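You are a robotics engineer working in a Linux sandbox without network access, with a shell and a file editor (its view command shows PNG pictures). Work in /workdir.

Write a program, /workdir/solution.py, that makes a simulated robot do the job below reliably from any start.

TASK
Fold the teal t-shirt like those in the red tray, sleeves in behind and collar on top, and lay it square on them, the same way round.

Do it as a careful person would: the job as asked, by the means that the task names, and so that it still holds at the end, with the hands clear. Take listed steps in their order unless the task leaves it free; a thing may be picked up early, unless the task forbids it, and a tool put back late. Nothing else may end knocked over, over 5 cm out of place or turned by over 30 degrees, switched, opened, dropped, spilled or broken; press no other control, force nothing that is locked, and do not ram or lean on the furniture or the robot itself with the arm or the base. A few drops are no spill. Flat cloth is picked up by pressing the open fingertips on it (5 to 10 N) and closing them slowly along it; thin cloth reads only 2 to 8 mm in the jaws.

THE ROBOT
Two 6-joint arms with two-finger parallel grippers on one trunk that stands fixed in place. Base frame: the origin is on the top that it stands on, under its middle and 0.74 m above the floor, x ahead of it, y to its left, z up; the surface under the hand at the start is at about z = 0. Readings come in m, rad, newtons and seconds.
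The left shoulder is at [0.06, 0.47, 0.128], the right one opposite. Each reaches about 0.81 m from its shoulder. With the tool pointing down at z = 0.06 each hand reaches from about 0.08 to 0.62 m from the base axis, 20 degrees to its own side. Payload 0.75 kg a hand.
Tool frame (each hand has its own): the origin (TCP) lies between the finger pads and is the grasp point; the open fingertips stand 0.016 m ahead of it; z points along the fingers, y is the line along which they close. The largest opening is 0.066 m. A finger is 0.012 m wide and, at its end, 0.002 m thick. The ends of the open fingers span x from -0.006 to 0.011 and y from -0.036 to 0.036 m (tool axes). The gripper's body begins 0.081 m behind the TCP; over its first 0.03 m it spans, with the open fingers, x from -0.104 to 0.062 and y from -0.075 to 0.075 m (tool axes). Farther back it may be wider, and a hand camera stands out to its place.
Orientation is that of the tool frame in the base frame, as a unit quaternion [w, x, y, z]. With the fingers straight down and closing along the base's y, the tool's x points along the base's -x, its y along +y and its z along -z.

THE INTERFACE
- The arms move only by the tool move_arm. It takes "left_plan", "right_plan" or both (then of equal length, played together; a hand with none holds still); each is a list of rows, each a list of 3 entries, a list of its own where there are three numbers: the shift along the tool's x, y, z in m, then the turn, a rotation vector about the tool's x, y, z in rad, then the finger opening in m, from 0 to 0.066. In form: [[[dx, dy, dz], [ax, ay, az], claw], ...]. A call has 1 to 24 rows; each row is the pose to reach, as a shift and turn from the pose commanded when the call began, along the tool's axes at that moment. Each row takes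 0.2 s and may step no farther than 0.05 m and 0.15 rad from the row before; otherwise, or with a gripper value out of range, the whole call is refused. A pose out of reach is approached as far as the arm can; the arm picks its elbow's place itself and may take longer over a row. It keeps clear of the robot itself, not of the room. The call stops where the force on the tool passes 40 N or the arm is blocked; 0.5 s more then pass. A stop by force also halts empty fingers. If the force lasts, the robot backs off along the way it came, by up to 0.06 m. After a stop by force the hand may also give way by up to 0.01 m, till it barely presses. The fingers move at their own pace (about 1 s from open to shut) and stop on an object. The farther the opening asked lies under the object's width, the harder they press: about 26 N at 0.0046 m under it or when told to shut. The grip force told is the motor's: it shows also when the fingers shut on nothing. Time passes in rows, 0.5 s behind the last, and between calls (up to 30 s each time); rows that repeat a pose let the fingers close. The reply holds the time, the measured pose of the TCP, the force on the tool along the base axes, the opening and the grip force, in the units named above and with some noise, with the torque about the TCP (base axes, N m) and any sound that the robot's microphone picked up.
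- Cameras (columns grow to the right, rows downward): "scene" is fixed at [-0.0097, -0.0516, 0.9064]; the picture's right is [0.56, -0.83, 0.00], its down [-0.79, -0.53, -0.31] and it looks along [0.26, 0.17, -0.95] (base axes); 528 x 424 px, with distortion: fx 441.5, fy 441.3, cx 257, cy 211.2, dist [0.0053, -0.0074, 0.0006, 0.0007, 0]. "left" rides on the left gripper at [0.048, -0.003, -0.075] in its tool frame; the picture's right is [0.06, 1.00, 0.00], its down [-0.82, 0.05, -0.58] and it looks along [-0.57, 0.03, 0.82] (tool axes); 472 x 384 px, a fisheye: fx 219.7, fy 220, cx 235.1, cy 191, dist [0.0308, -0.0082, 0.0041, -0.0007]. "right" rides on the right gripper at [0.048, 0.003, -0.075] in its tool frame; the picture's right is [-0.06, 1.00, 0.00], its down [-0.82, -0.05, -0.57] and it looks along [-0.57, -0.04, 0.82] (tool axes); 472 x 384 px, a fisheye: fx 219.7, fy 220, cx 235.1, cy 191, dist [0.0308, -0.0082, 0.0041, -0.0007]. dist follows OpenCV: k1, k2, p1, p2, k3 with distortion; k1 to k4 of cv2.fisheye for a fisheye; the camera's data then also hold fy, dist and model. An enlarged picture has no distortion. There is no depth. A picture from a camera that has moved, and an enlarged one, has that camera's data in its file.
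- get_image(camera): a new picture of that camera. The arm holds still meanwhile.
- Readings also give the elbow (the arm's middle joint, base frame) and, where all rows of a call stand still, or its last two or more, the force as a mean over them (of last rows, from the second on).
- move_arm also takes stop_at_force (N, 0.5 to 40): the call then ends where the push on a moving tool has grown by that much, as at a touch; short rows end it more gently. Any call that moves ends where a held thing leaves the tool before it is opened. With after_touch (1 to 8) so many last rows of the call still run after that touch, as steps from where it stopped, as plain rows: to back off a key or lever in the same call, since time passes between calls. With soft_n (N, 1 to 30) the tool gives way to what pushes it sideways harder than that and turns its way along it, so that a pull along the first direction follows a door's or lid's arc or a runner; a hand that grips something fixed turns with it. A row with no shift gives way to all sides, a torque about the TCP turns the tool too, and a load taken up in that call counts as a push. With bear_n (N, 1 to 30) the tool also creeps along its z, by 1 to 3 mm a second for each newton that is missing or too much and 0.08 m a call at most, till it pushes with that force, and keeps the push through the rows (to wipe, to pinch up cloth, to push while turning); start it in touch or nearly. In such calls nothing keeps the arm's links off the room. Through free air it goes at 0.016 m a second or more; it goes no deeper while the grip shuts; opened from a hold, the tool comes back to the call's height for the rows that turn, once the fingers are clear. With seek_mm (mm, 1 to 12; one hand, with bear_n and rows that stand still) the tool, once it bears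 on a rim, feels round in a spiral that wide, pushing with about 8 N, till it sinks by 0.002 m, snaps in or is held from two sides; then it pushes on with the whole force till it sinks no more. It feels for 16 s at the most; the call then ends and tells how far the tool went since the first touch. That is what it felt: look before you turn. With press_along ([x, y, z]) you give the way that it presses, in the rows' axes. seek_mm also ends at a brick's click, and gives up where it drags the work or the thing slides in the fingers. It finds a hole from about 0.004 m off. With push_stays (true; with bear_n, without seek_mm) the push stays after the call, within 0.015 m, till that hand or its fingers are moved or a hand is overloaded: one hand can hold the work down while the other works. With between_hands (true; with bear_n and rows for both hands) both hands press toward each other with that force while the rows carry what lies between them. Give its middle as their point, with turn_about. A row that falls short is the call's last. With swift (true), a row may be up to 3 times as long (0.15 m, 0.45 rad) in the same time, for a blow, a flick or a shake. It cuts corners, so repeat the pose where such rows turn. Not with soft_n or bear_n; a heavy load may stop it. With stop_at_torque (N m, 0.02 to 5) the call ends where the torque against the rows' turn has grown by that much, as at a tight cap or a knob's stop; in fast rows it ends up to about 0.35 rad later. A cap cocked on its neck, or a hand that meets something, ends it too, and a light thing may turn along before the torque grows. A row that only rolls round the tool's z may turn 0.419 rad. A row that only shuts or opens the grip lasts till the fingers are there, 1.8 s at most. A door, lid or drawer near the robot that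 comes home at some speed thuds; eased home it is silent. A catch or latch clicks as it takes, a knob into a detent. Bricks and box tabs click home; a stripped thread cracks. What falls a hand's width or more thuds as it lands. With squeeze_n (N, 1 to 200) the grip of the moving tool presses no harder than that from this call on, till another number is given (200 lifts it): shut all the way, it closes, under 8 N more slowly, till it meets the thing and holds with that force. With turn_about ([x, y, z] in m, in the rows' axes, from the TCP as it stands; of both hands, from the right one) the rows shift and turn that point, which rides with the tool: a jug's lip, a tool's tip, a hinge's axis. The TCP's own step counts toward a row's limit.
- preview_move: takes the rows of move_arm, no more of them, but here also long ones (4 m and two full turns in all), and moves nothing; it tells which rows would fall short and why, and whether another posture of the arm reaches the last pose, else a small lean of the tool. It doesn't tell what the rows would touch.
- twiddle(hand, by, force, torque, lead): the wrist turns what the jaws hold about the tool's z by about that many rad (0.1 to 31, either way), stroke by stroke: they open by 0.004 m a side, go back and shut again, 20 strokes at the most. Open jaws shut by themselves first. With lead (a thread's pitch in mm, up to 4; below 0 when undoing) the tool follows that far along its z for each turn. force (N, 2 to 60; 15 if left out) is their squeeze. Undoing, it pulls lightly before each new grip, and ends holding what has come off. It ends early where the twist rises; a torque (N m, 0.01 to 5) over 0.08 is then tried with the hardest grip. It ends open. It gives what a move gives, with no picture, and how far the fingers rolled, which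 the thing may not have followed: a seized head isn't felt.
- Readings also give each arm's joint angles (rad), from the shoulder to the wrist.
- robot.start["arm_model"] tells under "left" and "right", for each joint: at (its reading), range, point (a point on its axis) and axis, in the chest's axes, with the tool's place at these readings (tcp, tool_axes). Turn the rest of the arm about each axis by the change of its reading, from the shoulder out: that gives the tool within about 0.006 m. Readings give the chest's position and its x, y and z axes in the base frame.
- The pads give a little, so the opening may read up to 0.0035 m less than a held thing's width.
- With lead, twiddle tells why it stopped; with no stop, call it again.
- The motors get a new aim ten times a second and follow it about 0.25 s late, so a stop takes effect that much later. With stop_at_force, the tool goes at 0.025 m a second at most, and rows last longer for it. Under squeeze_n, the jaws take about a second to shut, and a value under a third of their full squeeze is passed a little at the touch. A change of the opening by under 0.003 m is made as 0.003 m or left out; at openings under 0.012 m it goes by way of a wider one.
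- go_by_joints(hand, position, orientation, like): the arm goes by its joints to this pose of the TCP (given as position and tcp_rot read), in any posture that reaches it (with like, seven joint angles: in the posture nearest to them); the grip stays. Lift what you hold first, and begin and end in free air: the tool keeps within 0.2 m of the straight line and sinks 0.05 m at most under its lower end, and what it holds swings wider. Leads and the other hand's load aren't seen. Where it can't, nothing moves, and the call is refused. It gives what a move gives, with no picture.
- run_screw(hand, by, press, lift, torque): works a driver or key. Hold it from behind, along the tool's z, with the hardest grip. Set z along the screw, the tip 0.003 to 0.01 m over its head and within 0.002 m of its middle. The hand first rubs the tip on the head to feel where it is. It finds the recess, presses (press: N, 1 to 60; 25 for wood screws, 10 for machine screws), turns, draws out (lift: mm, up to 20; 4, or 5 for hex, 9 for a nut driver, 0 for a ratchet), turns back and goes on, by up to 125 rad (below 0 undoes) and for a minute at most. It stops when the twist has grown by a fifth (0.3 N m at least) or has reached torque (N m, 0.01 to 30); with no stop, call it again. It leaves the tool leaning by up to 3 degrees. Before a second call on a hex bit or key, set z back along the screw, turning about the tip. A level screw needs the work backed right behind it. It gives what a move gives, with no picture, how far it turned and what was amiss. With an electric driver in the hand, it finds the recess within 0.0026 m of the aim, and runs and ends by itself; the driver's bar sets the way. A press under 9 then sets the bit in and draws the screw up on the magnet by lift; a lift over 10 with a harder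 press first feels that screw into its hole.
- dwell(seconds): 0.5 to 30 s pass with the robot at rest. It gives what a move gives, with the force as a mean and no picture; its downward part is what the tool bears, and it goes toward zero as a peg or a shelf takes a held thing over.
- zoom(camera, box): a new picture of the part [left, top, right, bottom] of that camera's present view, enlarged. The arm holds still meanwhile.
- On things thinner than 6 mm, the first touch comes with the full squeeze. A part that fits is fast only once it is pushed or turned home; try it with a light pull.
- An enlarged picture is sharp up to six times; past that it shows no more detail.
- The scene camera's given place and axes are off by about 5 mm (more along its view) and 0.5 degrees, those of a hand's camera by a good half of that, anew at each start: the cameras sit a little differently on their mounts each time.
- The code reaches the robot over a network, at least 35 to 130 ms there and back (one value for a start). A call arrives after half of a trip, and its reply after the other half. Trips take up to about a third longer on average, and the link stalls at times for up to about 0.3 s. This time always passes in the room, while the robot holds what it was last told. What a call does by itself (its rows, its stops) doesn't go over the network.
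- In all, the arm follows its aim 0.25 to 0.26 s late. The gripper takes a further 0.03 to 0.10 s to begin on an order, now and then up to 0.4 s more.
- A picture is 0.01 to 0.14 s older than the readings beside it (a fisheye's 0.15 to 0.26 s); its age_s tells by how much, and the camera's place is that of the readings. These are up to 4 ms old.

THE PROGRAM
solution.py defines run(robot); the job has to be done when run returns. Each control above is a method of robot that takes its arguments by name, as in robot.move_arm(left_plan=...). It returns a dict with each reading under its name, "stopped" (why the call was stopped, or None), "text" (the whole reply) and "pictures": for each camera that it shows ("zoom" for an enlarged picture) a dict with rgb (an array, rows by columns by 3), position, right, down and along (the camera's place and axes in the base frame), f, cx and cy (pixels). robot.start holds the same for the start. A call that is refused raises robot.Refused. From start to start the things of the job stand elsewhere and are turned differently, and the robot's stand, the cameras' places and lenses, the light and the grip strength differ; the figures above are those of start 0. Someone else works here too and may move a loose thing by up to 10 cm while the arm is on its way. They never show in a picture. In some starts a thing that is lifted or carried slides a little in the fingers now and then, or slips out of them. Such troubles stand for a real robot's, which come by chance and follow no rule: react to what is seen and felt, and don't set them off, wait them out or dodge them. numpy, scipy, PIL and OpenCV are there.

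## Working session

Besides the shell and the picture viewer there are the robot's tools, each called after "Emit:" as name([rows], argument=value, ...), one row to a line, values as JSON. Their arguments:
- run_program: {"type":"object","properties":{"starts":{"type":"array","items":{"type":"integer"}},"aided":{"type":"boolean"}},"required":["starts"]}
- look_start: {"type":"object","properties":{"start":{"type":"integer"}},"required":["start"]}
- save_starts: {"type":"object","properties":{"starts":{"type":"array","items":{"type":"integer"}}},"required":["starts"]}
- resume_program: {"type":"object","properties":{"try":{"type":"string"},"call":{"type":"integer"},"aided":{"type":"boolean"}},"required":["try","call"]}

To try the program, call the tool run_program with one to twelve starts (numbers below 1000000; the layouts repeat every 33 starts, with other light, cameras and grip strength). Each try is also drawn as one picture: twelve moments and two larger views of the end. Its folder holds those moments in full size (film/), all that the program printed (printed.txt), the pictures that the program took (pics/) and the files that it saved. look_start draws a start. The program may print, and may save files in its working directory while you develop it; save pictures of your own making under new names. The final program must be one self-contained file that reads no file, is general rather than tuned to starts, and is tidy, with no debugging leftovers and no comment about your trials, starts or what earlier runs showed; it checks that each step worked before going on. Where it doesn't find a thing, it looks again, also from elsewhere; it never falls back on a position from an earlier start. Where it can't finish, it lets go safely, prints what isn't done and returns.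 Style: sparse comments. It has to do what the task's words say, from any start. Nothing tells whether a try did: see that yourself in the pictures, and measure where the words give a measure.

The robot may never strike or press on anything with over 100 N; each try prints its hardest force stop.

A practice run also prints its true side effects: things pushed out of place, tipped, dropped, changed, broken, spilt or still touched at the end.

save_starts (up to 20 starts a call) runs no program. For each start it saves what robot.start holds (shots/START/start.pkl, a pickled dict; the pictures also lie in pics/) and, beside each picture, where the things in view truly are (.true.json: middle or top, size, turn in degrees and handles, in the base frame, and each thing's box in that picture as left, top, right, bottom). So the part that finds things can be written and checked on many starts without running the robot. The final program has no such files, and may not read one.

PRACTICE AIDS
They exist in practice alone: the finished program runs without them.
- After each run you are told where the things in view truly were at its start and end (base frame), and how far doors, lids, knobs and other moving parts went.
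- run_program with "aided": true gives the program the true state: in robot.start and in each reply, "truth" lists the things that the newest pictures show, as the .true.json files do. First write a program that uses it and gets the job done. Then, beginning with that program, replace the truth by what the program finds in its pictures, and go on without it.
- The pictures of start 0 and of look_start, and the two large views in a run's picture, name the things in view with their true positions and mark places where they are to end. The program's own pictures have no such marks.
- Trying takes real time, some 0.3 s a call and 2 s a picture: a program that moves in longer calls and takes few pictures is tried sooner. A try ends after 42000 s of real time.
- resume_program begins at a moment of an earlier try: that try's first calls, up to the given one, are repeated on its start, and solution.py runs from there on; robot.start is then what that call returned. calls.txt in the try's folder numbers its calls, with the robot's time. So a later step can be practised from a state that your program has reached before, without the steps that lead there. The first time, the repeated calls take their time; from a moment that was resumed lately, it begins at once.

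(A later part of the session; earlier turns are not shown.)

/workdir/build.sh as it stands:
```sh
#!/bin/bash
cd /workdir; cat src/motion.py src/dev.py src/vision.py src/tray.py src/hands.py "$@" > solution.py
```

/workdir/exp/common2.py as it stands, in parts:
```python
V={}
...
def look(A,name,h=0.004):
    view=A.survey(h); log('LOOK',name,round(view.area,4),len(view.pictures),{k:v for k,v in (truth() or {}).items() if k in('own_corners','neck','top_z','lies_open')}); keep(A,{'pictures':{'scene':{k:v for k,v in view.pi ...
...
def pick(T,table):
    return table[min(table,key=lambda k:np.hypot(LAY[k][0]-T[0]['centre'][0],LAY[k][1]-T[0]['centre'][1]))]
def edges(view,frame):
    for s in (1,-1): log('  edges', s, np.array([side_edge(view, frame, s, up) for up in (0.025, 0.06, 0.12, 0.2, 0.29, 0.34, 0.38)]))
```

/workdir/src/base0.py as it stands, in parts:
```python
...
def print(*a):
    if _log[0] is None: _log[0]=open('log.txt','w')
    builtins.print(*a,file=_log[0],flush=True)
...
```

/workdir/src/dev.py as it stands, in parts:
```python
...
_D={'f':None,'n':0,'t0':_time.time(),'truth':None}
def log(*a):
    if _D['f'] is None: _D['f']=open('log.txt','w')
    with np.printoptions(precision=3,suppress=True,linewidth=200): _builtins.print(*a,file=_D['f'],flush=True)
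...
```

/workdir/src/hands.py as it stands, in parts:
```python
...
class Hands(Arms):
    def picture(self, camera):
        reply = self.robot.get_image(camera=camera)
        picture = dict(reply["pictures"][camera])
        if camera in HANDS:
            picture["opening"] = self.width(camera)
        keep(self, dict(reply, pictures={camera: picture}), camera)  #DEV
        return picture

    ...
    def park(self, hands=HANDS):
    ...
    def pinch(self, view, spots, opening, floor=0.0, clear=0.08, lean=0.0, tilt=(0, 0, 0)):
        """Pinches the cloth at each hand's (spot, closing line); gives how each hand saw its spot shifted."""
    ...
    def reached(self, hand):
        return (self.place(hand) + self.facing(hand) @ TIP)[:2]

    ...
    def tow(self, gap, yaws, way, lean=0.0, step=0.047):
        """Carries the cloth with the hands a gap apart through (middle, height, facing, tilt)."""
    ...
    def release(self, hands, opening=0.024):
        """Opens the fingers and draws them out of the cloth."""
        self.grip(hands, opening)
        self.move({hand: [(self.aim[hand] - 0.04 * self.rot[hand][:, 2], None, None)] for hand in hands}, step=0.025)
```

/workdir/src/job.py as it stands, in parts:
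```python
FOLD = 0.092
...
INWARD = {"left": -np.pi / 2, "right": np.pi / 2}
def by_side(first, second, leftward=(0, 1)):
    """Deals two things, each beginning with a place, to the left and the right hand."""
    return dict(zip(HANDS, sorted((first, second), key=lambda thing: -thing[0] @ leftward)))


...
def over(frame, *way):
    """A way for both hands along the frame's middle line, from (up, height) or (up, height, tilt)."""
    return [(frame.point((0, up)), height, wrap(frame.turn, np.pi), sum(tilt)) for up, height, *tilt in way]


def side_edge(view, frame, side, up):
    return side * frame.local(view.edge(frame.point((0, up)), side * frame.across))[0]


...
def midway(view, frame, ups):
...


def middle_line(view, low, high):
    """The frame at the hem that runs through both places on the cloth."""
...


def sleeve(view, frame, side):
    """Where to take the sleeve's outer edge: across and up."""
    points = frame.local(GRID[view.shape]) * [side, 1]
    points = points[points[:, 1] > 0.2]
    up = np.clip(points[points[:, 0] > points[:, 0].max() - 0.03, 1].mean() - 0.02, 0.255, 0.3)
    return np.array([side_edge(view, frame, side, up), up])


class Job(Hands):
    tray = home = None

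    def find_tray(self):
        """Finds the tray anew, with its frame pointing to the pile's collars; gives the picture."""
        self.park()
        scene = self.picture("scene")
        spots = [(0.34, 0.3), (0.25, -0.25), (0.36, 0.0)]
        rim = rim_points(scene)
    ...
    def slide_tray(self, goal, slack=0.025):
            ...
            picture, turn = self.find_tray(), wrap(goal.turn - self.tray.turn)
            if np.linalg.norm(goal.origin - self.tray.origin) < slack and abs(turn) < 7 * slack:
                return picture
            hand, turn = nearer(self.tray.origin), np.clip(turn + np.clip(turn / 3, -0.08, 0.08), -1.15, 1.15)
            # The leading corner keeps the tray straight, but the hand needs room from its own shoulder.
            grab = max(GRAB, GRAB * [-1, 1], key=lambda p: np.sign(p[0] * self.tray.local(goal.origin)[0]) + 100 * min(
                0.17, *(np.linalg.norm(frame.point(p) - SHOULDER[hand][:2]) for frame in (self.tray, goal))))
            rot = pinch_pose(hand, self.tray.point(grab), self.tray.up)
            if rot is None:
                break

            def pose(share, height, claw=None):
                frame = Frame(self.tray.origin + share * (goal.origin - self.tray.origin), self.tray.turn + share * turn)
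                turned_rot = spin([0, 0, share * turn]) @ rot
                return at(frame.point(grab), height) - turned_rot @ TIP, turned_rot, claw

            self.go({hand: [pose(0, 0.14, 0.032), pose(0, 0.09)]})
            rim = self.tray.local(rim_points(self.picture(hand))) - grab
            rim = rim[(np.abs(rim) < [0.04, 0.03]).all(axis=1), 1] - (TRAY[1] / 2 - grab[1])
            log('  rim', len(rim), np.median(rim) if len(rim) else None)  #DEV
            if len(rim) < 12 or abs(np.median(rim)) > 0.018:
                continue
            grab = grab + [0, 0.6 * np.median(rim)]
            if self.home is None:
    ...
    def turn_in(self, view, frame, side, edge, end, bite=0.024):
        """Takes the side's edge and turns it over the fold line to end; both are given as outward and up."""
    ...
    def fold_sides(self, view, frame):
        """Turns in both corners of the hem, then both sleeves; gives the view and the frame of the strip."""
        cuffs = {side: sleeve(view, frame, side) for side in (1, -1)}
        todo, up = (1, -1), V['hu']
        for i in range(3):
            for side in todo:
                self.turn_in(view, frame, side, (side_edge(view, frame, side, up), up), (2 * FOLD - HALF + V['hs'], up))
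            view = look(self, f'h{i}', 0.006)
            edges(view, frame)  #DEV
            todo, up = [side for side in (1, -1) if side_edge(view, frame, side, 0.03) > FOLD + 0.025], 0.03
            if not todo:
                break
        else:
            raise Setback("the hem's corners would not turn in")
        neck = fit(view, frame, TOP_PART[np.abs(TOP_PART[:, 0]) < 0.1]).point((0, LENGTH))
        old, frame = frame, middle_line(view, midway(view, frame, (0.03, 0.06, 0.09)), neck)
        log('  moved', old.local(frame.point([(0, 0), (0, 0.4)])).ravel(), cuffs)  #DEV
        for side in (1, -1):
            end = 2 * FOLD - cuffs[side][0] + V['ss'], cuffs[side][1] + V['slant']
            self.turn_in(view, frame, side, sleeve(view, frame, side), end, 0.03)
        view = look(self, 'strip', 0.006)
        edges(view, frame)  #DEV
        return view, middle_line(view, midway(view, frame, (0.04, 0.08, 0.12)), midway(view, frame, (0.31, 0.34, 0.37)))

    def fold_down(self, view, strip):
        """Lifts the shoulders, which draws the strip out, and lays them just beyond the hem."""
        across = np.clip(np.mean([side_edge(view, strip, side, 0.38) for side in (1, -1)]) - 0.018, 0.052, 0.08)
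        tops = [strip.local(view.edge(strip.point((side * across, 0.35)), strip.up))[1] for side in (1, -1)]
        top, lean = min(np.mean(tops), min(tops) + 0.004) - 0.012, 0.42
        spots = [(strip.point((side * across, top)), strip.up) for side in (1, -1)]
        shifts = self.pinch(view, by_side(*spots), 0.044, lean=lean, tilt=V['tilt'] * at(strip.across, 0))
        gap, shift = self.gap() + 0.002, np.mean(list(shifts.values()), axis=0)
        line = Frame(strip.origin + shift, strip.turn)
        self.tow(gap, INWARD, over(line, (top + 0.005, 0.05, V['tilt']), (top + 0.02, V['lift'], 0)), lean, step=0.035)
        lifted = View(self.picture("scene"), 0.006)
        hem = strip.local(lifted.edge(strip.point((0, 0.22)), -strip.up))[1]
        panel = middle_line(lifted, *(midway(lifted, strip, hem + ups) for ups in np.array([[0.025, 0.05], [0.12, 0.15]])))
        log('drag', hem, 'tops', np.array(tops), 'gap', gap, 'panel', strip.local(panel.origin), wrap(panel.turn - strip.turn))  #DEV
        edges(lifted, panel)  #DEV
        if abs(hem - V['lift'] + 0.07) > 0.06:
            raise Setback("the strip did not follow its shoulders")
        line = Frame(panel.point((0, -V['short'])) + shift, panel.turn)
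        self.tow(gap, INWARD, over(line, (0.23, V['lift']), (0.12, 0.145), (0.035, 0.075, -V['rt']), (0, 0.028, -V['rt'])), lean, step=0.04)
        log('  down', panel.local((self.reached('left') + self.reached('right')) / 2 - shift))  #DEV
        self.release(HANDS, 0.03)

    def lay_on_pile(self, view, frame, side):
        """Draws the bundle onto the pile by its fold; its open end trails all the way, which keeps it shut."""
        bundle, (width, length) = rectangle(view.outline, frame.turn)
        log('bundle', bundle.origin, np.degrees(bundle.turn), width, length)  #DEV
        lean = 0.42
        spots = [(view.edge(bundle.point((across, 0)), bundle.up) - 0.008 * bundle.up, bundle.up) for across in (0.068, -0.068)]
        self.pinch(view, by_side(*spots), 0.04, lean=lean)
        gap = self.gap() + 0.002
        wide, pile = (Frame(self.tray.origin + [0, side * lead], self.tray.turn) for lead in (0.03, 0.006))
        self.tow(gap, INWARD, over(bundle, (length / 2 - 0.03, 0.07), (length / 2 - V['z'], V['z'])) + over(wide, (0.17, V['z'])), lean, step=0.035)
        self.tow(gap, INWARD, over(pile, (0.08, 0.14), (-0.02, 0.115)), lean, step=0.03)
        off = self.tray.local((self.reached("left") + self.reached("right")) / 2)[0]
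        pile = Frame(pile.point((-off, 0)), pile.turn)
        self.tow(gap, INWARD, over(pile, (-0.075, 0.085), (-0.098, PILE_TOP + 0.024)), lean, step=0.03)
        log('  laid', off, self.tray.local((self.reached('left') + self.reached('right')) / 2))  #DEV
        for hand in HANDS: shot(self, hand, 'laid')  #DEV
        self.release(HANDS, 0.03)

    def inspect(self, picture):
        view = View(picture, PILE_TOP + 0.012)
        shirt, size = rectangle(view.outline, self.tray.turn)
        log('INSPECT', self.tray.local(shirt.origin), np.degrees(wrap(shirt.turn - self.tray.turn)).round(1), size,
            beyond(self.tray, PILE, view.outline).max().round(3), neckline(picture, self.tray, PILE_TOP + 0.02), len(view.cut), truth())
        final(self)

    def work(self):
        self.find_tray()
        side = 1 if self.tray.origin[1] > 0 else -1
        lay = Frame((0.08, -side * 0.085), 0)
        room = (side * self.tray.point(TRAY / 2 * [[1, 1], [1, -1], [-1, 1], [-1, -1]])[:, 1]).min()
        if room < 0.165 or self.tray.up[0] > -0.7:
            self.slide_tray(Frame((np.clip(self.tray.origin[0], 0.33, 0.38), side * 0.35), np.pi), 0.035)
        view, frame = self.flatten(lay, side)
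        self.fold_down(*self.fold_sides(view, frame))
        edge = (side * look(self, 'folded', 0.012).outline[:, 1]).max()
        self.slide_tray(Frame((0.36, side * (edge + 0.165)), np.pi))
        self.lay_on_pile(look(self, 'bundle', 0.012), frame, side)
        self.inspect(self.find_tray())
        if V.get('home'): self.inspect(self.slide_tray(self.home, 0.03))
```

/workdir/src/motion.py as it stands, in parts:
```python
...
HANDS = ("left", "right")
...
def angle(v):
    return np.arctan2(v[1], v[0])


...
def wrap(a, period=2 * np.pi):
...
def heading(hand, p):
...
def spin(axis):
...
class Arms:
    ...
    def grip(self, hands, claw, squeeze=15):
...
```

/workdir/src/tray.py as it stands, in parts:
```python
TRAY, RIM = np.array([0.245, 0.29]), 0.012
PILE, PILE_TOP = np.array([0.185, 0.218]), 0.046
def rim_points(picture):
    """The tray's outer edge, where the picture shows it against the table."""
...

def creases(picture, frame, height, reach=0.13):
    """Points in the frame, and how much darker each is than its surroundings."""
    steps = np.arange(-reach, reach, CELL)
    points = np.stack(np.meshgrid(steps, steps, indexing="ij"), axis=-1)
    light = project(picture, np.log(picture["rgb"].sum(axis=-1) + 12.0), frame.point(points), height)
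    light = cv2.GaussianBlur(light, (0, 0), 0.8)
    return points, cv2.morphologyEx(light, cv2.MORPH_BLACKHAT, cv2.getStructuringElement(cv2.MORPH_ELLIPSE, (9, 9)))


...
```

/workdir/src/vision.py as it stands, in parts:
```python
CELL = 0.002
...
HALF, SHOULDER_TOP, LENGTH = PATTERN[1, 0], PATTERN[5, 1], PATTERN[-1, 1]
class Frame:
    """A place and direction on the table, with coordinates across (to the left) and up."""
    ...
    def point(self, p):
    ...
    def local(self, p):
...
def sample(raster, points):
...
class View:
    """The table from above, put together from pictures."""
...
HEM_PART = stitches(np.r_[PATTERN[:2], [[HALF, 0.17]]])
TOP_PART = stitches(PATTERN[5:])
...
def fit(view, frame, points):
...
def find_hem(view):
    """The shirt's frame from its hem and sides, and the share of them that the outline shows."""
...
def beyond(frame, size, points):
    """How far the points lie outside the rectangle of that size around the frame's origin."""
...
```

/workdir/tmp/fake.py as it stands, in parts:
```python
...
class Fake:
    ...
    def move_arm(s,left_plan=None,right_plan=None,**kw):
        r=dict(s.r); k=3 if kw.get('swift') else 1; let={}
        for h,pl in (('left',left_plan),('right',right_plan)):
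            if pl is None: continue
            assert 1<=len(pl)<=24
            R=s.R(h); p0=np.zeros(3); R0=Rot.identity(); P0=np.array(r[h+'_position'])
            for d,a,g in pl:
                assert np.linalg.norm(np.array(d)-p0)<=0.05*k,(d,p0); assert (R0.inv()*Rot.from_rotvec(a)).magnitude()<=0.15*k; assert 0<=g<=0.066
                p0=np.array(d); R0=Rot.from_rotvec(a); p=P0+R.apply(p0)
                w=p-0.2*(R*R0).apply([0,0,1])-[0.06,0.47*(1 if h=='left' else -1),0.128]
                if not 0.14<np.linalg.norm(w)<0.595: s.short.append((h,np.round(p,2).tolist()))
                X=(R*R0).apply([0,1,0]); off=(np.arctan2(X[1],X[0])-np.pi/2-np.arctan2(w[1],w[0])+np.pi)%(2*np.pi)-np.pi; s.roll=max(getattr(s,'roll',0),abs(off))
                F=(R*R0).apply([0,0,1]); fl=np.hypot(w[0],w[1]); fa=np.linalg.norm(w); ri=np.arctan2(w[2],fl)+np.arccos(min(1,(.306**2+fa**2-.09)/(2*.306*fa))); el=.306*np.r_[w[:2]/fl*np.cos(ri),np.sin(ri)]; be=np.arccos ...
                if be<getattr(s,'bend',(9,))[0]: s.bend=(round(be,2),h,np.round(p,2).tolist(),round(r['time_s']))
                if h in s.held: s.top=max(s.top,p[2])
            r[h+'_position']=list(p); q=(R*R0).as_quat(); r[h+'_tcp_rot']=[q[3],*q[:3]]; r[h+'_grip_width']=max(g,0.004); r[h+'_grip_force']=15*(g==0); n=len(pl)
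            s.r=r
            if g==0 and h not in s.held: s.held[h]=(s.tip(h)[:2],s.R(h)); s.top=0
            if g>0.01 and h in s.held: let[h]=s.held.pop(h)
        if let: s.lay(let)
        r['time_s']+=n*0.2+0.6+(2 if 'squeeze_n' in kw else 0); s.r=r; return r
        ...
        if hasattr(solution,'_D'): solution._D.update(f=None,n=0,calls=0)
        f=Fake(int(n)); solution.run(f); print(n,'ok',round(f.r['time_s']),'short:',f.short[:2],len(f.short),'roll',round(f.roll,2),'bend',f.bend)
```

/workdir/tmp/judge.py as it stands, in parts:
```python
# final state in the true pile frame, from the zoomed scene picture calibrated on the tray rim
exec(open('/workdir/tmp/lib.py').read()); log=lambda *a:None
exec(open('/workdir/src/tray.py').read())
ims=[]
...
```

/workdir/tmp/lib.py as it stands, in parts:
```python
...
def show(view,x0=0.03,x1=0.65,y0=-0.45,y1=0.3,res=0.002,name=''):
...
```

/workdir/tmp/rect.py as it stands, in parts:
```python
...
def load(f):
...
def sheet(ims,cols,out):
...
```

View /workdir/tmp/v.png

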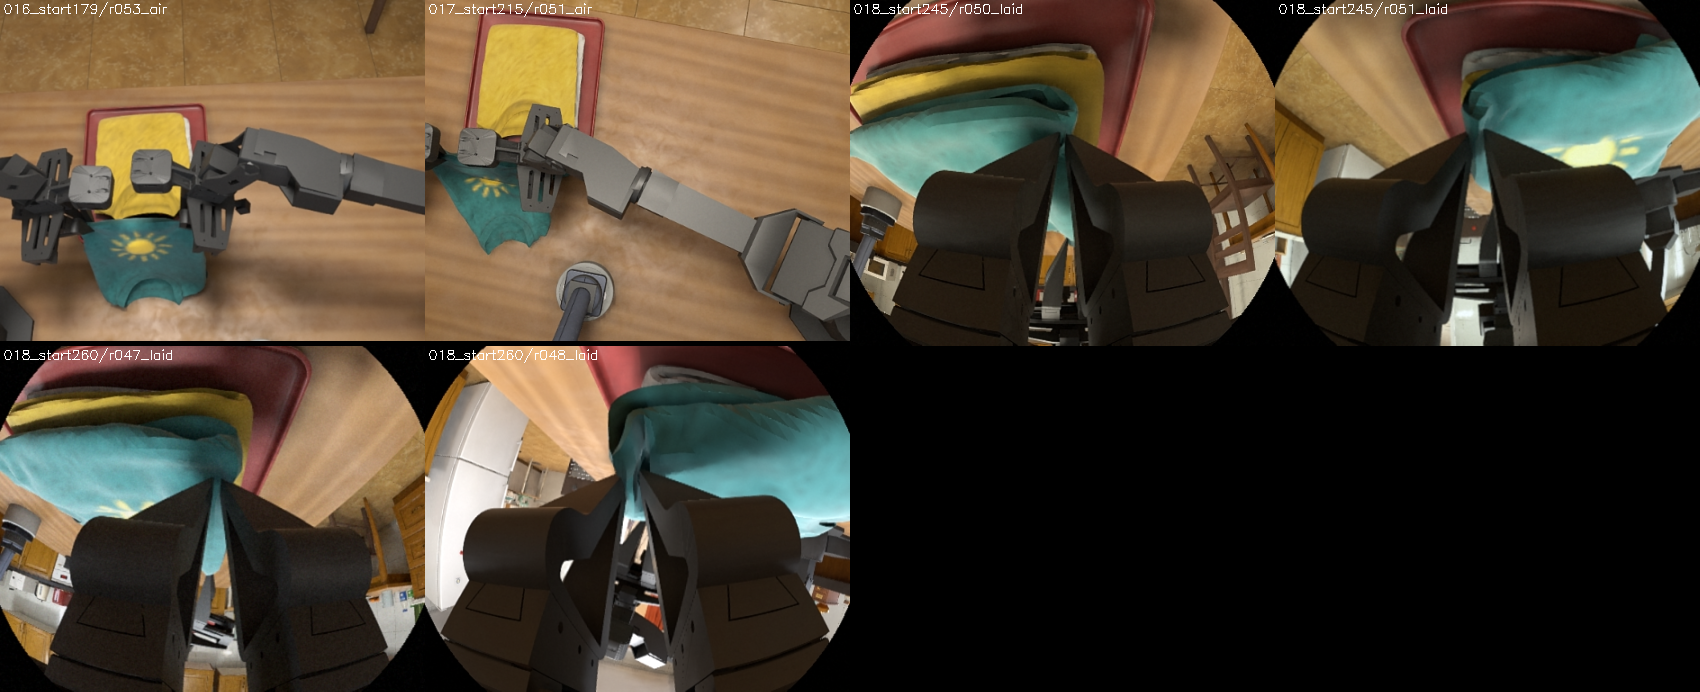

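```bash
cd /workdir && python3 - <<'E'
p='src/tray.py'; s=open(p).read()
s=s.replace('''def creases(''','''def tray_in(picture, guess):
    """The tray's frame as this one picture shows it."""
    rim = rim_points(picture)
    q = least_squares(lambda q: np.r_[beyond(Frame(q[:2], q[2]), TRAY - CELL, rim), 0.3 * (q[:2] - guess.origin)],
                      [*guess.origin, guess.turn], loss="soft_l1", f_scale=0.002, x_scale=[0.01, 0.01, 0.05]).x
    return Frame(q[:2], q[2])


def creases(''')
open(p,'w').write(s)
p='src/job.py'; s=open(p).read()
s=s.replace('''        cuffs = {side: sleeve(view, frame, side) for side in (1, -1)}
''','')
s=s.replace('''        neck = fit(view, frame, TOP_PART[np.abs(TOP_PART[:, 0]) < 0.1]).point((0, LENGTH))
        old, frame = frame, middle_line(view, midway(view, frame, (0.03, 0.06, 0.09)), neck)
        log('  moved', old.local(frame.point([(0, 0), (0, 0.4)])).ravel(), cuffs)  #DEV
        for side in (1, -1):
            end = 2 * FOLD - cuffs[side][0] + V['ss'], cuffs[side][1] + V['slant']
            self.turn_in(view, frame, side, sleeve(view, frame, side), end, 0.03)
        view = look(self, 'strip', 0.006)
        edges(view, frame)  #DEV
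        return view, middle_line(view, midway(view, frame, (0.04, 0.08, 0.12)), midway(view, frame, (0.31, 0.34, 0.37)))
''','''        old, frame = frame, middle_line(view, midway(view, frame, (0.03, 0.06, 0.09)), find_neck(view, frame, 0.1))
        log('  moved', old.local(frame.point([(0, 0), (0, 0.4)])).ravel())  #DEV
        for side in (1, -1):
            edge = sleeve(view, frame, side)
            self.turn_in(view, frame, side, edge, (2 * FOLD - edge[0] + V['ss'], edge[1] + V['slant']), 0.03)
        view = look(self, 'strip', 0.006)
        old, frame = frame, middle_line(view, midway(view, frame, (0.04, 0.08, 0.12)), find_neck(view, frame, 0.07))
        log('  moved', old.local(frame.point([(0, 0), (0, 0.4)])).ravel())  #DEV
        edges(view, frame)  #DEV
        return view, frame
''')
s=s.replace('''def sleeve(''','''def find_neck(view, frame, reach):
    """The middle of the neck, from the outline up to reach on either side of it."""
    points = TOP_PART[np.abs(TOP_PART[:, 0]) < reach]
    found = least_squares(lambda q: np.r_[sample(view.depth, frame.point(points + q)), 0.3 * q], [0.0, 0.0],
                          loss="soft_l1", f_scale=0.003, x_scale=0.01, diff_step=None)
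    return frame.point(found.x + [0, LENGTH])


def sleeve(''').replace(", diff_step=None","")
a=s.index("        across = np.clip(np.mean([side_edge(view, strip"); b=s.index("        shifts = self.pinch(view, by_side(*spots), 0.044")
s=s[:a]+'''        across = np.clip(min(side_edge(view, strip, side, 0.38) for side in (1, -1)) - 0.014, 0.058, 0.075)
        tops = np.array([strip.local(view.edge(strip.point((side * across, 0.35)), strip.up))[1] for side in (1, -1)])
        top, lean = tops.mean() - 0.012, 0.42
        spots = [(strip.point((side * across, top + np.clip(side * (tops[0] - tops[1]) / 2, -0.008, 0.008))), strip.up)
                 for side in (1, -1)]
'''+s[b:]
a=s.index("        self.pinch(view, by_side(*spots), 0.04, lean=lean)\n        gap = self.gap()"); b=s.index("    def inspect")
s=s[:a]+'''        shifts = self.pinch(view, by_side(*spots), 0.04, lean=lean)
        gap, pile = self.gap() + 0.002, tray_in(view.pictures[0], self.tray)
        line = Frame(pile.origin + np.mean(list(shifts.values()), axis=0), pile.turn)
        wide, high = Frame(line.origin + [0, side * 0.03], line.turn), V['high']
        self.tow(gap, INWARD, over(bundle, (length / 2 - 0.03, 0.07), (length / 2 - 0.125, 0.125)) + over(wide, (0.17, 0.125 + high / 3)), lean, step=0.035)
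        self.tow(gap, INWARD, over(line, (0.08, 0.14 + high), (0.02, 0.125 + high), (-0.045, 0.09)), lean, step=0.03)
        for up in (-0.08, -0.098, None):
            seen = View(self.picture("scene"), PILE_TOP + 0.016)
            head, tail = (pile.local(midway(seen, pile, ups)) for ups in ((-0.01, 0.01, 0.03), (0.06, 0.075, 0.09)))
            skew = (tail[0] - head[0]) / (tail[1] - head[1])
            log('  steer', up, head, tail, round(np.degrees(skew), 1), 'end', pile.local(seen.edge(pile.point((tail[0], 0.05)), pile.up))[1], 'hands', line.local((self.reached('left') + self.reached('right')) / 2))  #DEV
            if up is None: break  #DEV
            line = Frame(line.point((-V['gain'] * np.clip(head[0] - skew * head[1], -0.03, 0.03), 0)), line.turn - V['tgain'] * np.clip(skew, -0.15, 0.15))
            self.tow(gap, INWARD, over(line, (up, PILE_TOP + 0.024 + 0.4 * (up + 0.098))), lean, step=0.02)
        self.release(HANDS, 0.03)

'''+s[b:]
s=s.replace("if V.get('home'): self.inspect","self.inspect")
open(p,'w').write(s)
E
cat > /tmp/t_neck.py <<'E'
exec(open('/workdir/tmp/lib.py').read()); log=lambda *a:None
src=open('/workdir/src/job.py').read(); exec(src[:src.index('class Job')])
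ims=[]
for d in sorted(glob.glob('/workdir/runs/018_*')):
    v=[View(load(glob.glob(f'{d}/r*_V{n}.pkl')[0])[0],h) for n,h in(('s2',.004),('h0',.006),('strip',.006))]
    fr,_=find_hem(v[0]); fr=fit(v[0],fr,np.r_[HEM_PART,TOP_PART]); o=[]
    for view,ups,r in((v[1],(.03,.06,.09),.1),(v[2],(.04,.08,.12),.07)):
        n=find_neck(view,fr,r); o.append(fr.local(n).round(3)); fr=middle_line(view,midway(view,fr,ups),n)
        im,to=show(view,y0=-.35,y1=.18,res=.0017); cv2.line(im,to(fr.origin),to(n),(0,0,255),1); ims.append(im)
    print(d[-3:],o,[round(side_edge(v[2],fr,s,.38),3) for s in(1,-1)],[fr.local(v[2].edge(fr.point((s*.07,.35)),fr.up))[1].round(3) for s in(1,-1)])
sheet(ims,6,'/workdir/tmp/v.png')
E
rm -f tmp/v.png; python3 /tmp/t_neck.py
```

```text
233 [array([0.009, 0.409]), array([-0.006,  0.408])] [np.float64(0.113), np.float64(0.106)] [np.float64(0.415), np.float64(0.399)]
237 [array([0.007, 0.413]), array([-0.003,  0.421])] [np.float64(0.084), np.float64(0.083)] [np.float64(0.425), np.float64(0.416)]
240 [array([0.01 , 0.415]), array([-0.006,  0.416])] [np.float64(0.093), np.float64(0.11)] [np.float64(0.424), np.float64(0.412)]
245 [array([0.002, 0.413]), array([-0.009,  0.417])] [np.float64(0.096), np.float64(0.11)] [np.float64(0.421), np.float64(0.411)]
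248 [array([0.005, 0.416]), array([-0.006,  0.414])] [np.float64(0.089), np.float64(0.108)] [np.float64(0.424), np.float64(0.41)]
260 [array([0.009, 0.409]), array([-0.007,  0.408])] [np.float64(0.11), np.float64(0.113)] [np.float64(0.414), np.float64(0.401)]
```

View /workdir/tmp/v.png

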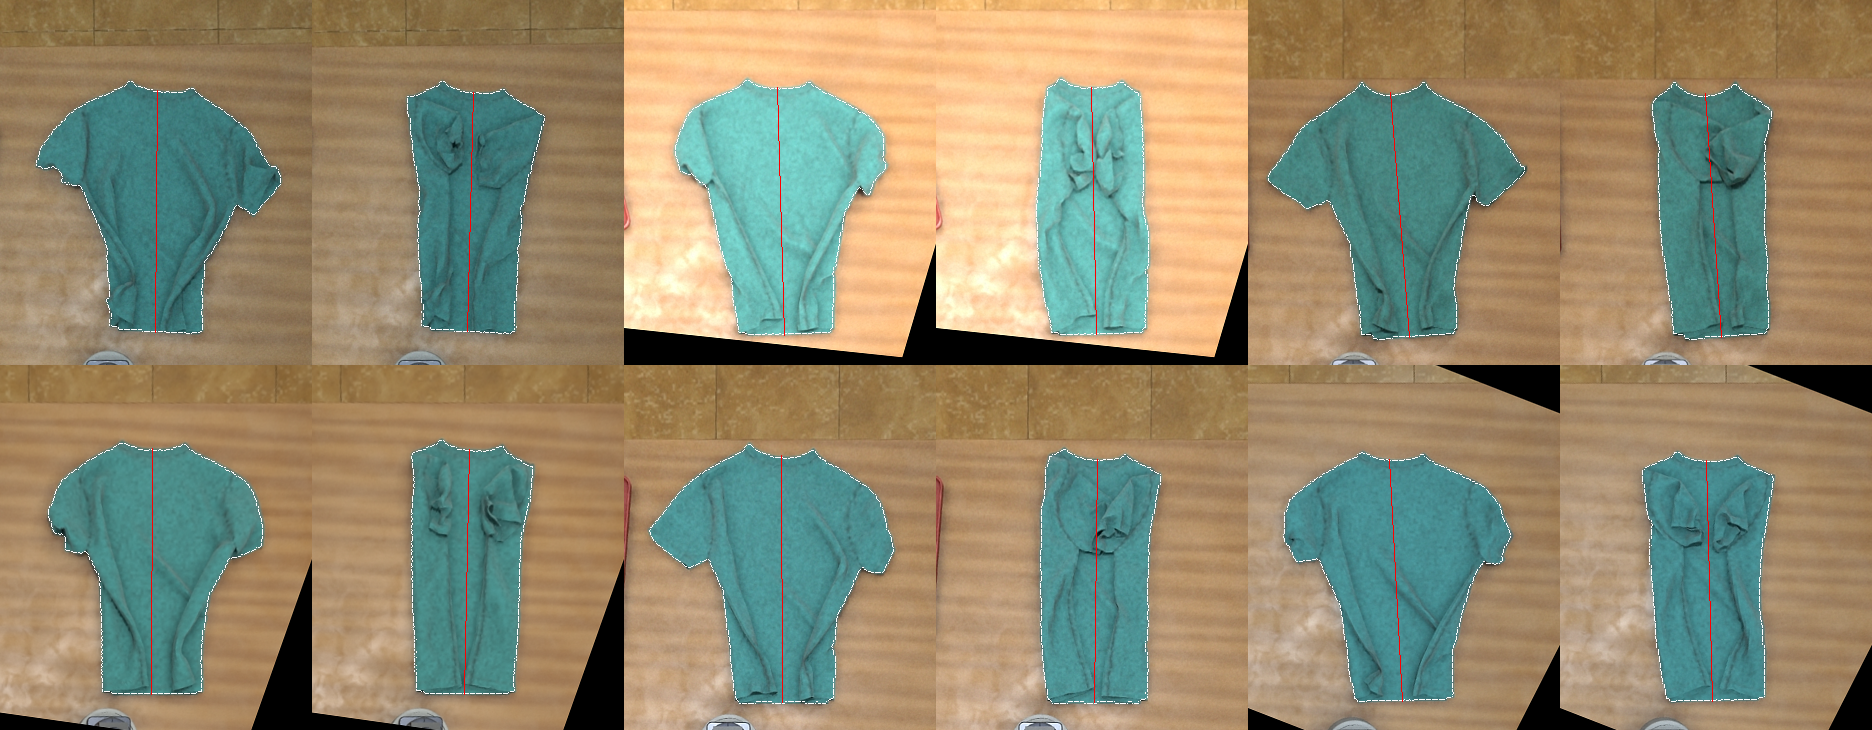

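```bash
cd /workdir && python3 - <<'E'
p='src/job.py'; s=open(p).read()
s=s.replace('''def find_neck(view, frame, reach):
    """The middle of the neck, from the outline up to reach on either side of it."""
    points = TOP_PART[np.abs(TOP_PART[:, 0]) < reach]''','''def find_neck(view, frame):
    points = TOP_PART[np.abs(TOP_PART[:, 0]) < 0.07]''').replace("find_neck(view, frame, 0.1)","find_neck(view, frame)").replace("find_neck(view, frame, 0.07)","find_neck(view, frame)")
open(p,'w').write(s)
E
cat > exp/e13.py <<'E'
def run(robot):
    A=Job(robot); T=robot.start['truth']; _D['truth']=T
    V.update(hu=.06,hs=.016,ss=.016,slant=.01,tilt=.06,rt=.3,lift=.19,short=.025,far=0,high=.045,gain=1,tgain=1)
    V.update(pick(T,{0:{},7:dict(high=0),15:dict(slant=.015),
      1:dict(high=0),3:dict(tgain=.6),5:dict(slant=0.005,ss=.02),8:dict(high=0,tgain=.6),19:dict(slant=.015),28:dict(tilt=0,ss=.02)})); log(V)
    try: A.work()
    except Setback as e:
        log('SETBACK',e,A.reading['text']); print('setback',e); A.grip(HANDS,0.04); look(A,'fail')
    A.park()
E
./build.sh src/job.py exp/common2.py exp/e13.py && (timeout 560 python3 tmp/fake.py 0 7 15 & timeout 560 python3 tmp/fake.py 1 3 5 8 19 28; wait); grep -hE 'drag|^bundle|SETB|steer|down|INSP|^flat|^hem|TRAY' /tmp/fk/7/log.txt | cut -c1-170
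```

```text
0 ok 358 short: [] 0 roll 2.87 bend (np.float64(0.35), 'left', [0.17, 0.17, 0.04], 240)
7 ok 358 short: [] 0 roll 2.87 bend (np.float64(0.35), 'left', [0.17, 0.17, 0.04], 242)
15 ok 357 short: [] 0 roll 2.87 bend (np.float64(0.34), 'left', [0.17, 0.17, 0.04], 238)
1 ok 232 short: [] 0 roll 1.41 bend (np.float64(0.33), 'right', [0.17, -0.16, 0.04], 151)
3 ok 228 short: [] 0 roll 1.77 bend (np.float64(0.32), 'right', [0.17, -0.17, 0.04], 152)
5 ok 230 short: [] 0 roll 1.68 bend (np.float64(0.33), 'right', [0.17, -0.16, 0.04], 151)
8 ok 216 short: [] 0 roll 1.4 bend (np.float64(0.32), 'right', [0.18, -0.16, 0.04], 140)
19 ok 229 short: [] 0 roll 1.8 bend (np.float64(0.32), 'right', [0.17, -0.17, 0.04], 149)
28 ok 222 short: [] 0 roll 2.8 bend (np.float64(0.32), 'right', [0.17, -0.16, 0.04], 138)
  TRAY err [ 4.853 -1.044] 1.0 [0.186, -0.215, 0.007] -78.0
  TRAY err [ 3.852 -2.189] 1.0 [0.186, -0.215, 0.007] -78.0
  TRAY err [4.556 2.603] 1.1 [0.326428613575259, -0.35262170445285385, 0] -12.109853559955297
  TRAY err [1.289 4.869] 1.0 [0.33051505852307245, -0.35522190381324587, 0] 53.78029288008939
  TRAY err [-1.285  3.002] 1.1 [0.33212577993400216, -0.35456576359122083, 0] 93.57047067715104
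hem 0.0
hem 0.9940051
flat 0.12645137 sun 0.0 [0.151 0.085] 0.001440822434788223
hem 0.99554473
flat 0.00075357547 sun 0.0007083984 [0.086 0.085] -0.0019669889310659867
hem 0.9966226
flat 0.17531496 sun 0.0 [ 0.313 -0.045] 1.5702109374951068
hem 0.9945429
flat 0.0010105286 sun 0.0 [0.082 0.085] 0.024881349979850437
drag 0.12 tops [0.419 0.418] gap 0.15928926984657002 panel [-0.003  0.12 ] -0.00256409694478954
  down [-0.    -0.025]
  TRAY err [-0.618  3.005] 1.1 [0.33212577993400216, -0.35456576359122083, 0] 93.57047067715104
  TRAY err [-1.121  3.585] 1.0 [0.3602906421644562, -0.18805427536691224, 0] 87.38179145575529
bundle [0.27  0.085] 2.465519240941484 0.18934843356719055 0.23418975588347782
  steer -0.08 [0.   0.01] [0.    0.075] -0.0 end 0.05 hands [-0.    -0.045]
  steer -0.098 [0.   0.01] [0.    0.075] -0.0 end 0.05 hands [-0.   -0.08]
  steer None [0.   0.01] [0.    0.075] -0.0 end 0.05 hands [-0.    -0.098]
  TRAY err [-1.388  3.447] 1.0 [0.3602906421644562, -0.18805427536691224, 0] 87.38179145575529
INSPECT [0.002 0.003] -0.0 [0.189 0.23 ] 0.011 (np.float32(7.558876e-08), (np.float64(0.0020000000000000226), np.float64(0.09800000000000003))) 10 {'name': 'teal t-shirt'
  TRAY err [-1.558  3.278] 1.0 [0.3602906421644562, -0.18805427536691224, 0] 87.38179145575529
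  TRAY err [0.764 4.296] 1.0 [0.18749599807450723, -0.21995036570790566, 0] 21.49164501571059
  TRAY err [ 3.951 -0.439] 1.0 [0.1856182100075294, -0.2182462109778135, 0] -44.3985014243341
  TRAY err [ 2.077 -2.427] 1.0 [0.1870159872371325, -0.21440295358948885, 0] -82.55212779375289
INSPECT [0.006 0.007] -0.1 [0.187 0.23 ] 0.015 (np.float32(4.4682512e-08), (np.float64(-0.0059999999999999845), np.float64(0.09200000000000003))) 0 {'name': 'teal t-shirt
```

```bash
cd /workdir && python3 -c "
import pickle; s=pickle.load(open('shots/0/start.pkl','rb')); m=s['arm_model']['left']; print([j['range'] for j in m['joints']] if isinstance(m,dict) and 'joints' in m else m)" | cut -c1-900; grep -E 'TRAY|rim' /tmp/fk/28/log.txt | cut -c1-120; mkdir -p old/src019; cp src/*.py old/src019/
```

```text
{'at': [0.39706, -0.13282, 0.0, 1.61373, -0.00122, 1.67499, 0.39427], 'range': [[-3.05433, 3.05433], [-1.81514, 1.22173], [0.0, 0.0], [0.03491, 3.10669], [-3.05433, 3.05433], [-1.8326, 2.19911], [-3.05433, 3.05433]], 'point': [[0.06, 0.47, -0.048], [0.06, 0.47, 0.0], [0.06, 0.47, 0.0], [0.0778, 0.4625, 0.3053], [0.2615, 0.3855, 0.3232], [0.3533, 0.347, 0.3322], [0.352, 0.3477, 0.2274]], 'axis': [[0.0, 0.0, -1.0], [0.3867, 0.9222, 0.0], [0.0, 0.0, 0.0], [0.3867, 0.9222, 0.0], [-0.9185, 0.3852, -0.0897], [0.3866, 0.9222, 0.0011], [0.0128, -0.0066, 0.9999]], 'slides': [False, False, False, False, False, False, False], 'tcp': [0.3509, 0.3483, 0.1325], 'tool_axes': [[-0.9999, 0.0019, 0.012], [0.002, 1.0, 0.0066], [-0.012, 0.0066, -0.9999]]}
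  TRAY err [0.065 4.15 ] 1.0 [0.426, 0.372, 0.007] 66.0
  TRAY err [-0.643  3.902] 1.0 [0.426, 0.372, 0.007] 66.0
  rim 38 0.00014013591528250213
  TRAY err [-2.539  1.489] 0.9 [0.3623768492391466, 0.1838391420872877, 0] 93.58115293677312
  TRAY err [-2.967  1.761] 0.9 [0.3623768492391466, 0.1838391420872877, 0] 93.58115293677312
  TRAY err [-2.774  2.321] 0.9 [0.3623768492391466, 0.1838391420872877, 0] 93.58115293677312
  rim 40 -0.0019119634583235623
  TRAY err [0.341 3.992] 0.9 [0.42647312063950527, 0.372461736563785, 0] 61.483749171535024
```

```bash
cd /workdir && python3 - <<'E'
p='src/job.py'; s=open(p).read()
s=s.replace('''            if rot is None:
                break

''','''            if rot is None:
                break
            yaw, end = angle(rot[:, 1]) - np.pi / 2, Frame(goal.origin, self.tray.turn + turn).point(grab)
            first = heading(hand, self.tray.point(grab))
            if abs(wrap(yaw - first) + turn - wrap(heading(hand, end) - first)) > 2.5:
                rot = rot @ spin([0, 0, np.pi])

''')
s=s.replace('''            line = Frame(line.point((-V['gain'] * np.clip(head[0] - skew * head[1], -0.03, 0.03), 0)), line.turn - V['tgain'] * np.clip(skew, -0.15, 0.15))
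''','''            if min(sample(seen.depth, pile.point([(0, -0.01), (0, 0.09)]))) > 0.01:
                line = Frame(line.point((-V['gain'] * np.clip(head[0] - skew * head[1], -0.03, 0.03), 0)), line.turn - V['tgain'] * np.clip(skew, -0.15, 0.15))
''')
open(p,'w').write(s)
E
./build.sh src/job.py exp/common2.py exp/e13.py && (timeout 560 python3 tmp/fake.py 0 7 & timeout 560 python3 tmp/fake.py 15 28; wait); cp src/*.py old/src019/; grep -B1 -A12 "rim " /tmp/fk/7/log.txt | grep -E 'mv|rim' | cut -c1-110 | head -30
```

```text
15 ok 357 short: [] 0 roll 2.87 bend (np.float64(0.34), 'left', [0.17, 0.17, 0.04], 238)
28 ok 222 short: [] 0 roll 2.19 bend (np.float64(0.32), 'right', [0.17, -0.16, 0.04], 138)
0 ok 358 short: [] 0 roll 2.87 bend (np.float64(0.35), 'left', [0.17, 0.17, 0.04], 240)
7 ok 358 short: [] 0 roll 2.87 bend (np.float64(0.35), 'left', [0.17, 0.17, 0.04], 242)
  rim 44 -0.002632653054876727
  mv11 t=13.0 w=16 n=3  | r [0.344, -0.26, 0.017] e[0, 0, 0] r0 F[0, -1, 0] g32.0/0
  mv12 t=13.8 w=16 n=1  | r [0.344, -0.26, 0.018] e[0, 0, 0] r0 F[0, -1, 0] g32.0/0
  mv13 t=16.6 w=16 n=1  | r [0.344, -0.26, 0.018] e[0, 0, 0] r0 F[0, -1, 0] g4.0/15
  mv14 t=19.0 w=16 n=9  | r [0.432, -0.227, 0.022] e[0, 0, 0] r0 F[0, -1, 0] g4.0/15
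  mv15 t=21.8 w=16 n=1  | r [0.432, -0.227, 0.022] e[0, 0, 0] r0 F[0, -1, 0] g18.0/0
  mv16 t=22.8 w=16 n=2  | r [0.432, -0.227, 0.062] e[0, 0, 0] r0 F[0, -1, 0] g18.0/0
  mv17 t=27.8 w=16 n=22  | r [0.25, -0.52, 0.2] e[0, 0, 0] r0 F[0, -1, 0] g18.0/0
  mv19 t=29.400000000000002 w=16 n=5  | r [0.317, -0.356, 0.35] e[0, 0, 0] r0 F[0, -1, 0] g66.0/0
  rim 40 -0.001342059132241863
  mv23 t=32.6 w=17 n=3  | r [0.44, -0.228, 0.017] e[0, 0, 0] r0 F[0, -1, 0] g32.0/0
  mv24 t=33.4 w=17 n=1  | r [0.44, -0.228, 0.018] e[0, 0, 0] r0 F[0, -1, 0] g32.0/0
  mv25 t=36.199999999999996 w=17 n=1  | r [0.44, -0.228, 0.018] e[0, 0, 0] r0 F[0, -1, 0] g4.0/15
  mv26 t=38.599999999999994 w=17 n=9  | r [0.263, -0.2, 0.022] e[0, 0, 0] r0 F[0, -1, 0] g4.0/15
  mv27 t=41.39999999999999 w=17 n=1  | r [0.263, -0.2, 0.022] e[0, 0, 0] r0 F[0, -1, 0] g18.0/0
  mv28 t=42.39999999999999 w=17 n=2  | r [0.263, -0.2, 0.062] e[0, 0, 0] r0 F[0, -1, 0] g18.0/0
  mv29 t=44.79999999999999 w=17 n=9  | r [0.25, -0.52, 0.2] e[0, 0, 0] r0 F[0, -1, 0] g18.0/0
  mv31 t=46.39999999999999 w=17 n=5  | r [0.317, -0.356, 0.35] e[0, 0, 0] r0 F[0, -1, 0] g66.0/0
  rim 32 0.0005464899643313481
  mv35 t=49.599999999999994 w=17 n=3  | r [0.264, -0.2, 0.017] e[0, 0, 0] r0 F[0, -1, 0] g32.0/0
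  mv36 t=50.39999999999999 w=17 n=1  | r [0.264, -0.2, 0.018] e[0, 0, 0] r0 F[0, -1, 0] g32.0/0
  mv37 t=53.19999999999999 w=17 n=1  | r [0.264, -0.2, 0.018] e[0, 0, 0] r0 F[0, -1, 0] g4.0/15
  mv38 t=54.79999999999999 w=17 n=5  | r [0.181, -0.278, 0.022] e[0, 0, 0] r0 F[0, -1, 0] g4.0/15
  mv39 t=57.59999999999999 w=17 n=1  | r [0.181, -0.278, 0.022] e[0, 0, 0] r0 F[0, -1, 0] g18.0/0
  mv40 t=58.59999999999999 w=17 n=2  | r [0.181, -0.278, 0.062] e[0, 0, 0] r0 F[0, -1, 0] g18.0/0
  mv41 t=61.79999999999999 w=17 n=13  | r [0.25, -0.52, 0.2] e[0, 0, 0] r0 F[0, -1, 0] g18.0/0
  mv43 t=63.39999999999999 w=17 n=5  | r [0.317, -0.356, 0.35] e[0, 0, 0] r0 F[0, -1, 0] g66.0/0
  rim 39 0.0017278594594712926
  mv172 t=254.00000000000009 w=22 n=3  | r [0.182, -0.279, 0.017] e[0, 0, 0] r0 F[0, -1, 0] g32.0/0
  mv173 t=254.8000000000001 w=22 n=1  | r [0.182, -0.279, 0.018] e[0, 0, 0] r0 F[0, -1, 0] g32.0/0
```

```bash
cd /workdir && sed -i "s/s.roll=max(getattr(s,'roll',0),abs(off))/s.roll=max(getattr(s,'roll',(0,)),(round(abs(off),2),h,np.round(p,2).tolist(),round(r['time_s'])))/; s/'roll',round(f.roll,2)/'roll',f.roll/" tmp/fake.py && timeout 500 python3 tmp/fake.py 7; grep -n -E 'LOOK|mv' /tmp/fk/7/log.txt | awk -F't=' '{split($2,a," "); if (a[1]>105 && a[1]<165 || /LOOK/) print}' | cut -c1-170 | head -40
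```

```text
7 ok 358 short: [] 0 roll (np.float64(2.87), 'right', [0.17, 0.17, 0.44], 123) bend (np.float64(0.35), 'left', [0.17, 0.17, 0.04], 242)
61:LOOK s0 0.0273 1 {'top_z': 0.111, 'own_corners': [[0.146, 0.093, 0.001], [0.216, 0.071, 0.001], [0.226, -0.045, 0.001], [0.201, 0.158, 0.001]], 'lies_open': 0.21, 'nec
88:LOOK s1 0.1043 1 {'top_z': 0.111, 'own_corners': [[0.146, 0.093, 0.001], [0.216, 0.071, 0.001], [0.226, -0.045, 0.001], [0.201, 0.158, 0.001]], 'lies_open': 0.21, 'nec
103:  mv76 t=105.59999999999995 w=3 n=24  | l [0.411, 0.228, 0.266] e[0, 0, 0] r0 F[0, -1, 0] g4.0/15 | r [0.409, -0.06, 0.264] e[0, 0, 0] r0 F[0, -1, 0] g4.0/15
104:  mv77 t=107.99999999999996 w=3 n=9  | l [0.097, 0.226, 0.022] e[0, 0, 0] r0 F[0, -1, 0] g4.0/15 | r [0.097, -0.056, 0.022] e[0, 0, 0] r0 F[0, -1, 0] g4.0/15
105:  mv78 t=110.79999999999995 w=3 n=1  | l [0.097, 0.226, 0.022] e[0, 0, 0] r0 F[0, -1, 0] g24.0/0 | r [0.097, -0.056, 0.022] e[0, 0, 0] r0 F[0, -1, 0] g24.0/0
106:  mv79 t=111.79999999999995 w=3 n=2  | l [0.108, 0.226, 0.06] e[0, 0, 0] r0 F[0, -1, 0] g24.0/0 | r [0.108, -0.056, 0.06] e[0, 0, 0] r0 F[0, -1, 0] g24.0/0
107:  mv80 t=114.79999999999995 w=3 n=12  | l [0.25, 0.48, 0.2] e[0, 0, 0] r0 F[0, -1, 0] g24.0/0 | r [0.25, -0.52, 0.2] e[0, 0, 0] r0 F[0, -1, 0] g24.0/0
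109:LOOK s2 0.1457 1 {'top_z': 0.111, 'own_corners': [[0.146, 0.093, 0.001], [0.216, 0.071, 0.001], [0.226, -0.045, 0.001], [0.201, 0.158, 0.001]], 'lies_open': 0.21, 'ne
113:  mv82 t=117.79999999999995 w=3 n=12  | l [0.101, 0.233, 0.044] e[0, 0, 0] r0 F[0, -1, 0] g32.0/0 | r [0.101, -0.064, 0.044] e[0, 0, 0] r0 F[0, -1, 0] g32.0/0
118:  mv85 t=118.99999999999996 w=4 n=3  | l [0.099, 0.239, 0.013] e[0, 0, 0] r0 F[0, -1, 0] g32.0/0 | r [0.098, -0.068, 0.009] e[0, 0, 0] r0 F[0, -1, 0] g32.0/0
119:  mv86 t=119.79999999999995 w=4 n=1  | l [0.099, 0.239, 0.009] e[0, 0, 0] r0 F[0, -1, 0] g32.0/0 | r [0.098, -0.068, 0.0] e[0, 0, 0] r0 F[0, -1, 0] g32.0/0
120:  mv87 t=122.59999999999995 w=4 n=1  | l [0.099, 0.239, 0.009] e[0, 0, 0] r0 F[0, -1, 0] g4.0/15 | r [0.098, -0.068, 0.0] e[0, 0, 0] r0 F[0, -1, 0] g4.0/15
124:  mv90 t=127.99999999999996 w=4 n=24  | l [0.443, 0.192, 0.416] e[0, 0, 0] r0 F[0, -1, 0] g4.0/15 | r [0.169, 0.174, 0.404] e[0, 0, 0] r0 F[0, -1, 0] g4.0/15
125:  mv91 t=130.99999999999997 w=4 n=12  | l [0.448, -0.039, 0.024] e[0, 0, 0] r0 F[0, -1, 0] g4.0/15 | r [0.171, -0.043, 0.024] e[0, 0, 0] r0 F[0, -1, 0] g4.0/15
126:  mv92 t=133.79999999999998 w=4 n=1  | l [0.448, -0.039, 0.024] e[0, 0, 0] r0 F[0, -1, 0] g24.0/0 | r [0.171, -0.043, 0.024] e[0, 0, 0] r0 F[0, -1, 0] g24.0/0
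127:  mv93 t=134.79999999999998 w=4 n=2  | l [0.44, -0.029, 0.062] e[0, 0, 0] r0 F[0, -1, 0] g24.0/0 | r [0.171, -0.043, 0.064] e[0, 0, 0] r0 F[0, -1, 0] g24.0/0
128:  mv94 t=138.2 w=4 n=14  | l [0.25, 0.48, 0.2] e[0, 0, 0] r0 F[0, -1, 0] g24.0/0 | r [0.25, -0.52, 0.2] e[0, 0, 0] r0 F[0, -1, 0] g24.0/0
130:LOOK s3 0.0797 1 {'top_z': 0.111, 'own_corners': [[0.146, 0.093, 0.001], [0.216, 0.071, 0.001], [0.226, -0.045, 0.001], [0.201, 0.158, 0.001]], 'lies_open': 0.21, 'ne
134:  mv96 t=141.39999999999998 w=4 n=13  | l [0.164, -0.042, 0.046] e[0, 0, 0] r0 F[0, -1, 0] g32.0/0 | r [0.461, -0.035, 0.046] e[0, 0, 0] r0 F[0, -1, 0] g32.0/0
139:  mv99 t=142.59999999999997 w=4 n=3  | l [0.161, -0.038, 0.011] e[0, 0, 0] r0 F[0, -1, 0] g32.0/0 | r [0.456, -0.038, 0.011] e[0, 0, 0] r0 F[0, -1, 0] g32.0/0
140:  mv100 t=143.39999999999998 w=4 n=1  | l [0.161, -0.038, 0.002] e[0, 0, 0] r0 F[0, -1, 0] g32.0/0 | r [0.456, -0.038, 0.002] e[0, 0, 0] r0 F[0, -1, 0] g32.0/0
141:  mv101 t=146.2 w=4 n=1  | l [0.161, -0.038, 0.002] e[0, 0, 0] r0 F[0, -1, 0] g4.0/15 | r [0.456, -0.038, 0.002] e[0, 0, 0] r0 F[0, -1, 0] g4.0/15
145:  mv104 t=151.6 w=4 n=24  | l [0.469, 0.228, 0.344] e[0, 0, 0] r0 F[0, -1, 0] g4.0/15 | r [0.473, -0.064, 0.344] e[0, 0, 0] r0 F[0, -1, 0] g4.0/15
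146:  mv105 t=154.6 w=4 n=12  | l [0.089, 0.226, 0.024] e[0, 0, 0] r0 F[0, -1, 0] g4.0/15 | r [0.097, -0.056, 0.022] e[0, 0, 0] r0 F[0, -1, 0] g4.0/15
147:  mv106 t=157.4 w=4 n=1  | l [0.089, 0.226, 0.024] e[0, 0, 0] r0 F[0, -1, 0] g24.0/0 | r [0.097, -0.056, 0.022] e[0, 0, 0] r0 F[0, -1, 0] g24.0/0
148:  mv107 t=158.4 w=4 n=2  | l [0.101, 0.226, 0.063] e[0, 0, 0] r0 F[0, -1, 0] g24.0/0 | r [0.108, -0.056, 0.06] e[0, 0, 0] r0 F[0, -1, 0] g24.0/0
149:  mv108 t=163.8 w=4 n=24  | l [0.25, 0.48, 0.2] e[0, 0, 0] r0 F[0, -1, 0] g24.0/0 | r [0.25, -0.52, 0.2] e[0, 0, 0] r0 F[0, -1, 0] g24.0/0
151:LOOK s4 0.146 1 {'top_z': 0.111, 'own_corners': [[0.146, 0.093, 0.001], [0.216, 0.071, 0.001], [0.226, -0.045, 0.001], [0.201, 0.158, 0.001]], 'lies_open': 0.21, 'nec
182:LOOK h0 0.1222 1 {'top_z': 0.111, 'own_corners': [[0.146, 0.093, 0.001], [0.216, 0.071, 0.001], [0.226, -0.045, 0.001], [0.201, 0.158, 0.001]], 'lies_open': 0.21, 'ne
214:LOOK strip 0.0776 1 {'top_z': 0.111, 'own_corners': [[0.146, 0.093, 0.001], [0.216, 0.071, 0.001], [0.226, -0.045, 0.001], [0.201, 0.158, 0.001]], 'lies_open': 0.21, 
241:LOOK folded 0.0448 1 {'top_z': 0.111, 'own_corners': [[0.146, 0.093, 0.001], [0.216, 0.071, 0.001], [0.226, -0.045, 0.001], [0.201, 0.158, 0.001]], 'lies_open': 0.21,
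265:LOOK bundle 0.0448 1 {'top_z': 0.111, 'own_corners': [[0.146, 0.093, 0.001], [0.216, 0.071, 0.001], [0.226, -0.045, 0.001], [0.201, 0.158, 0.001]], 'lies_open': 0.21,
```

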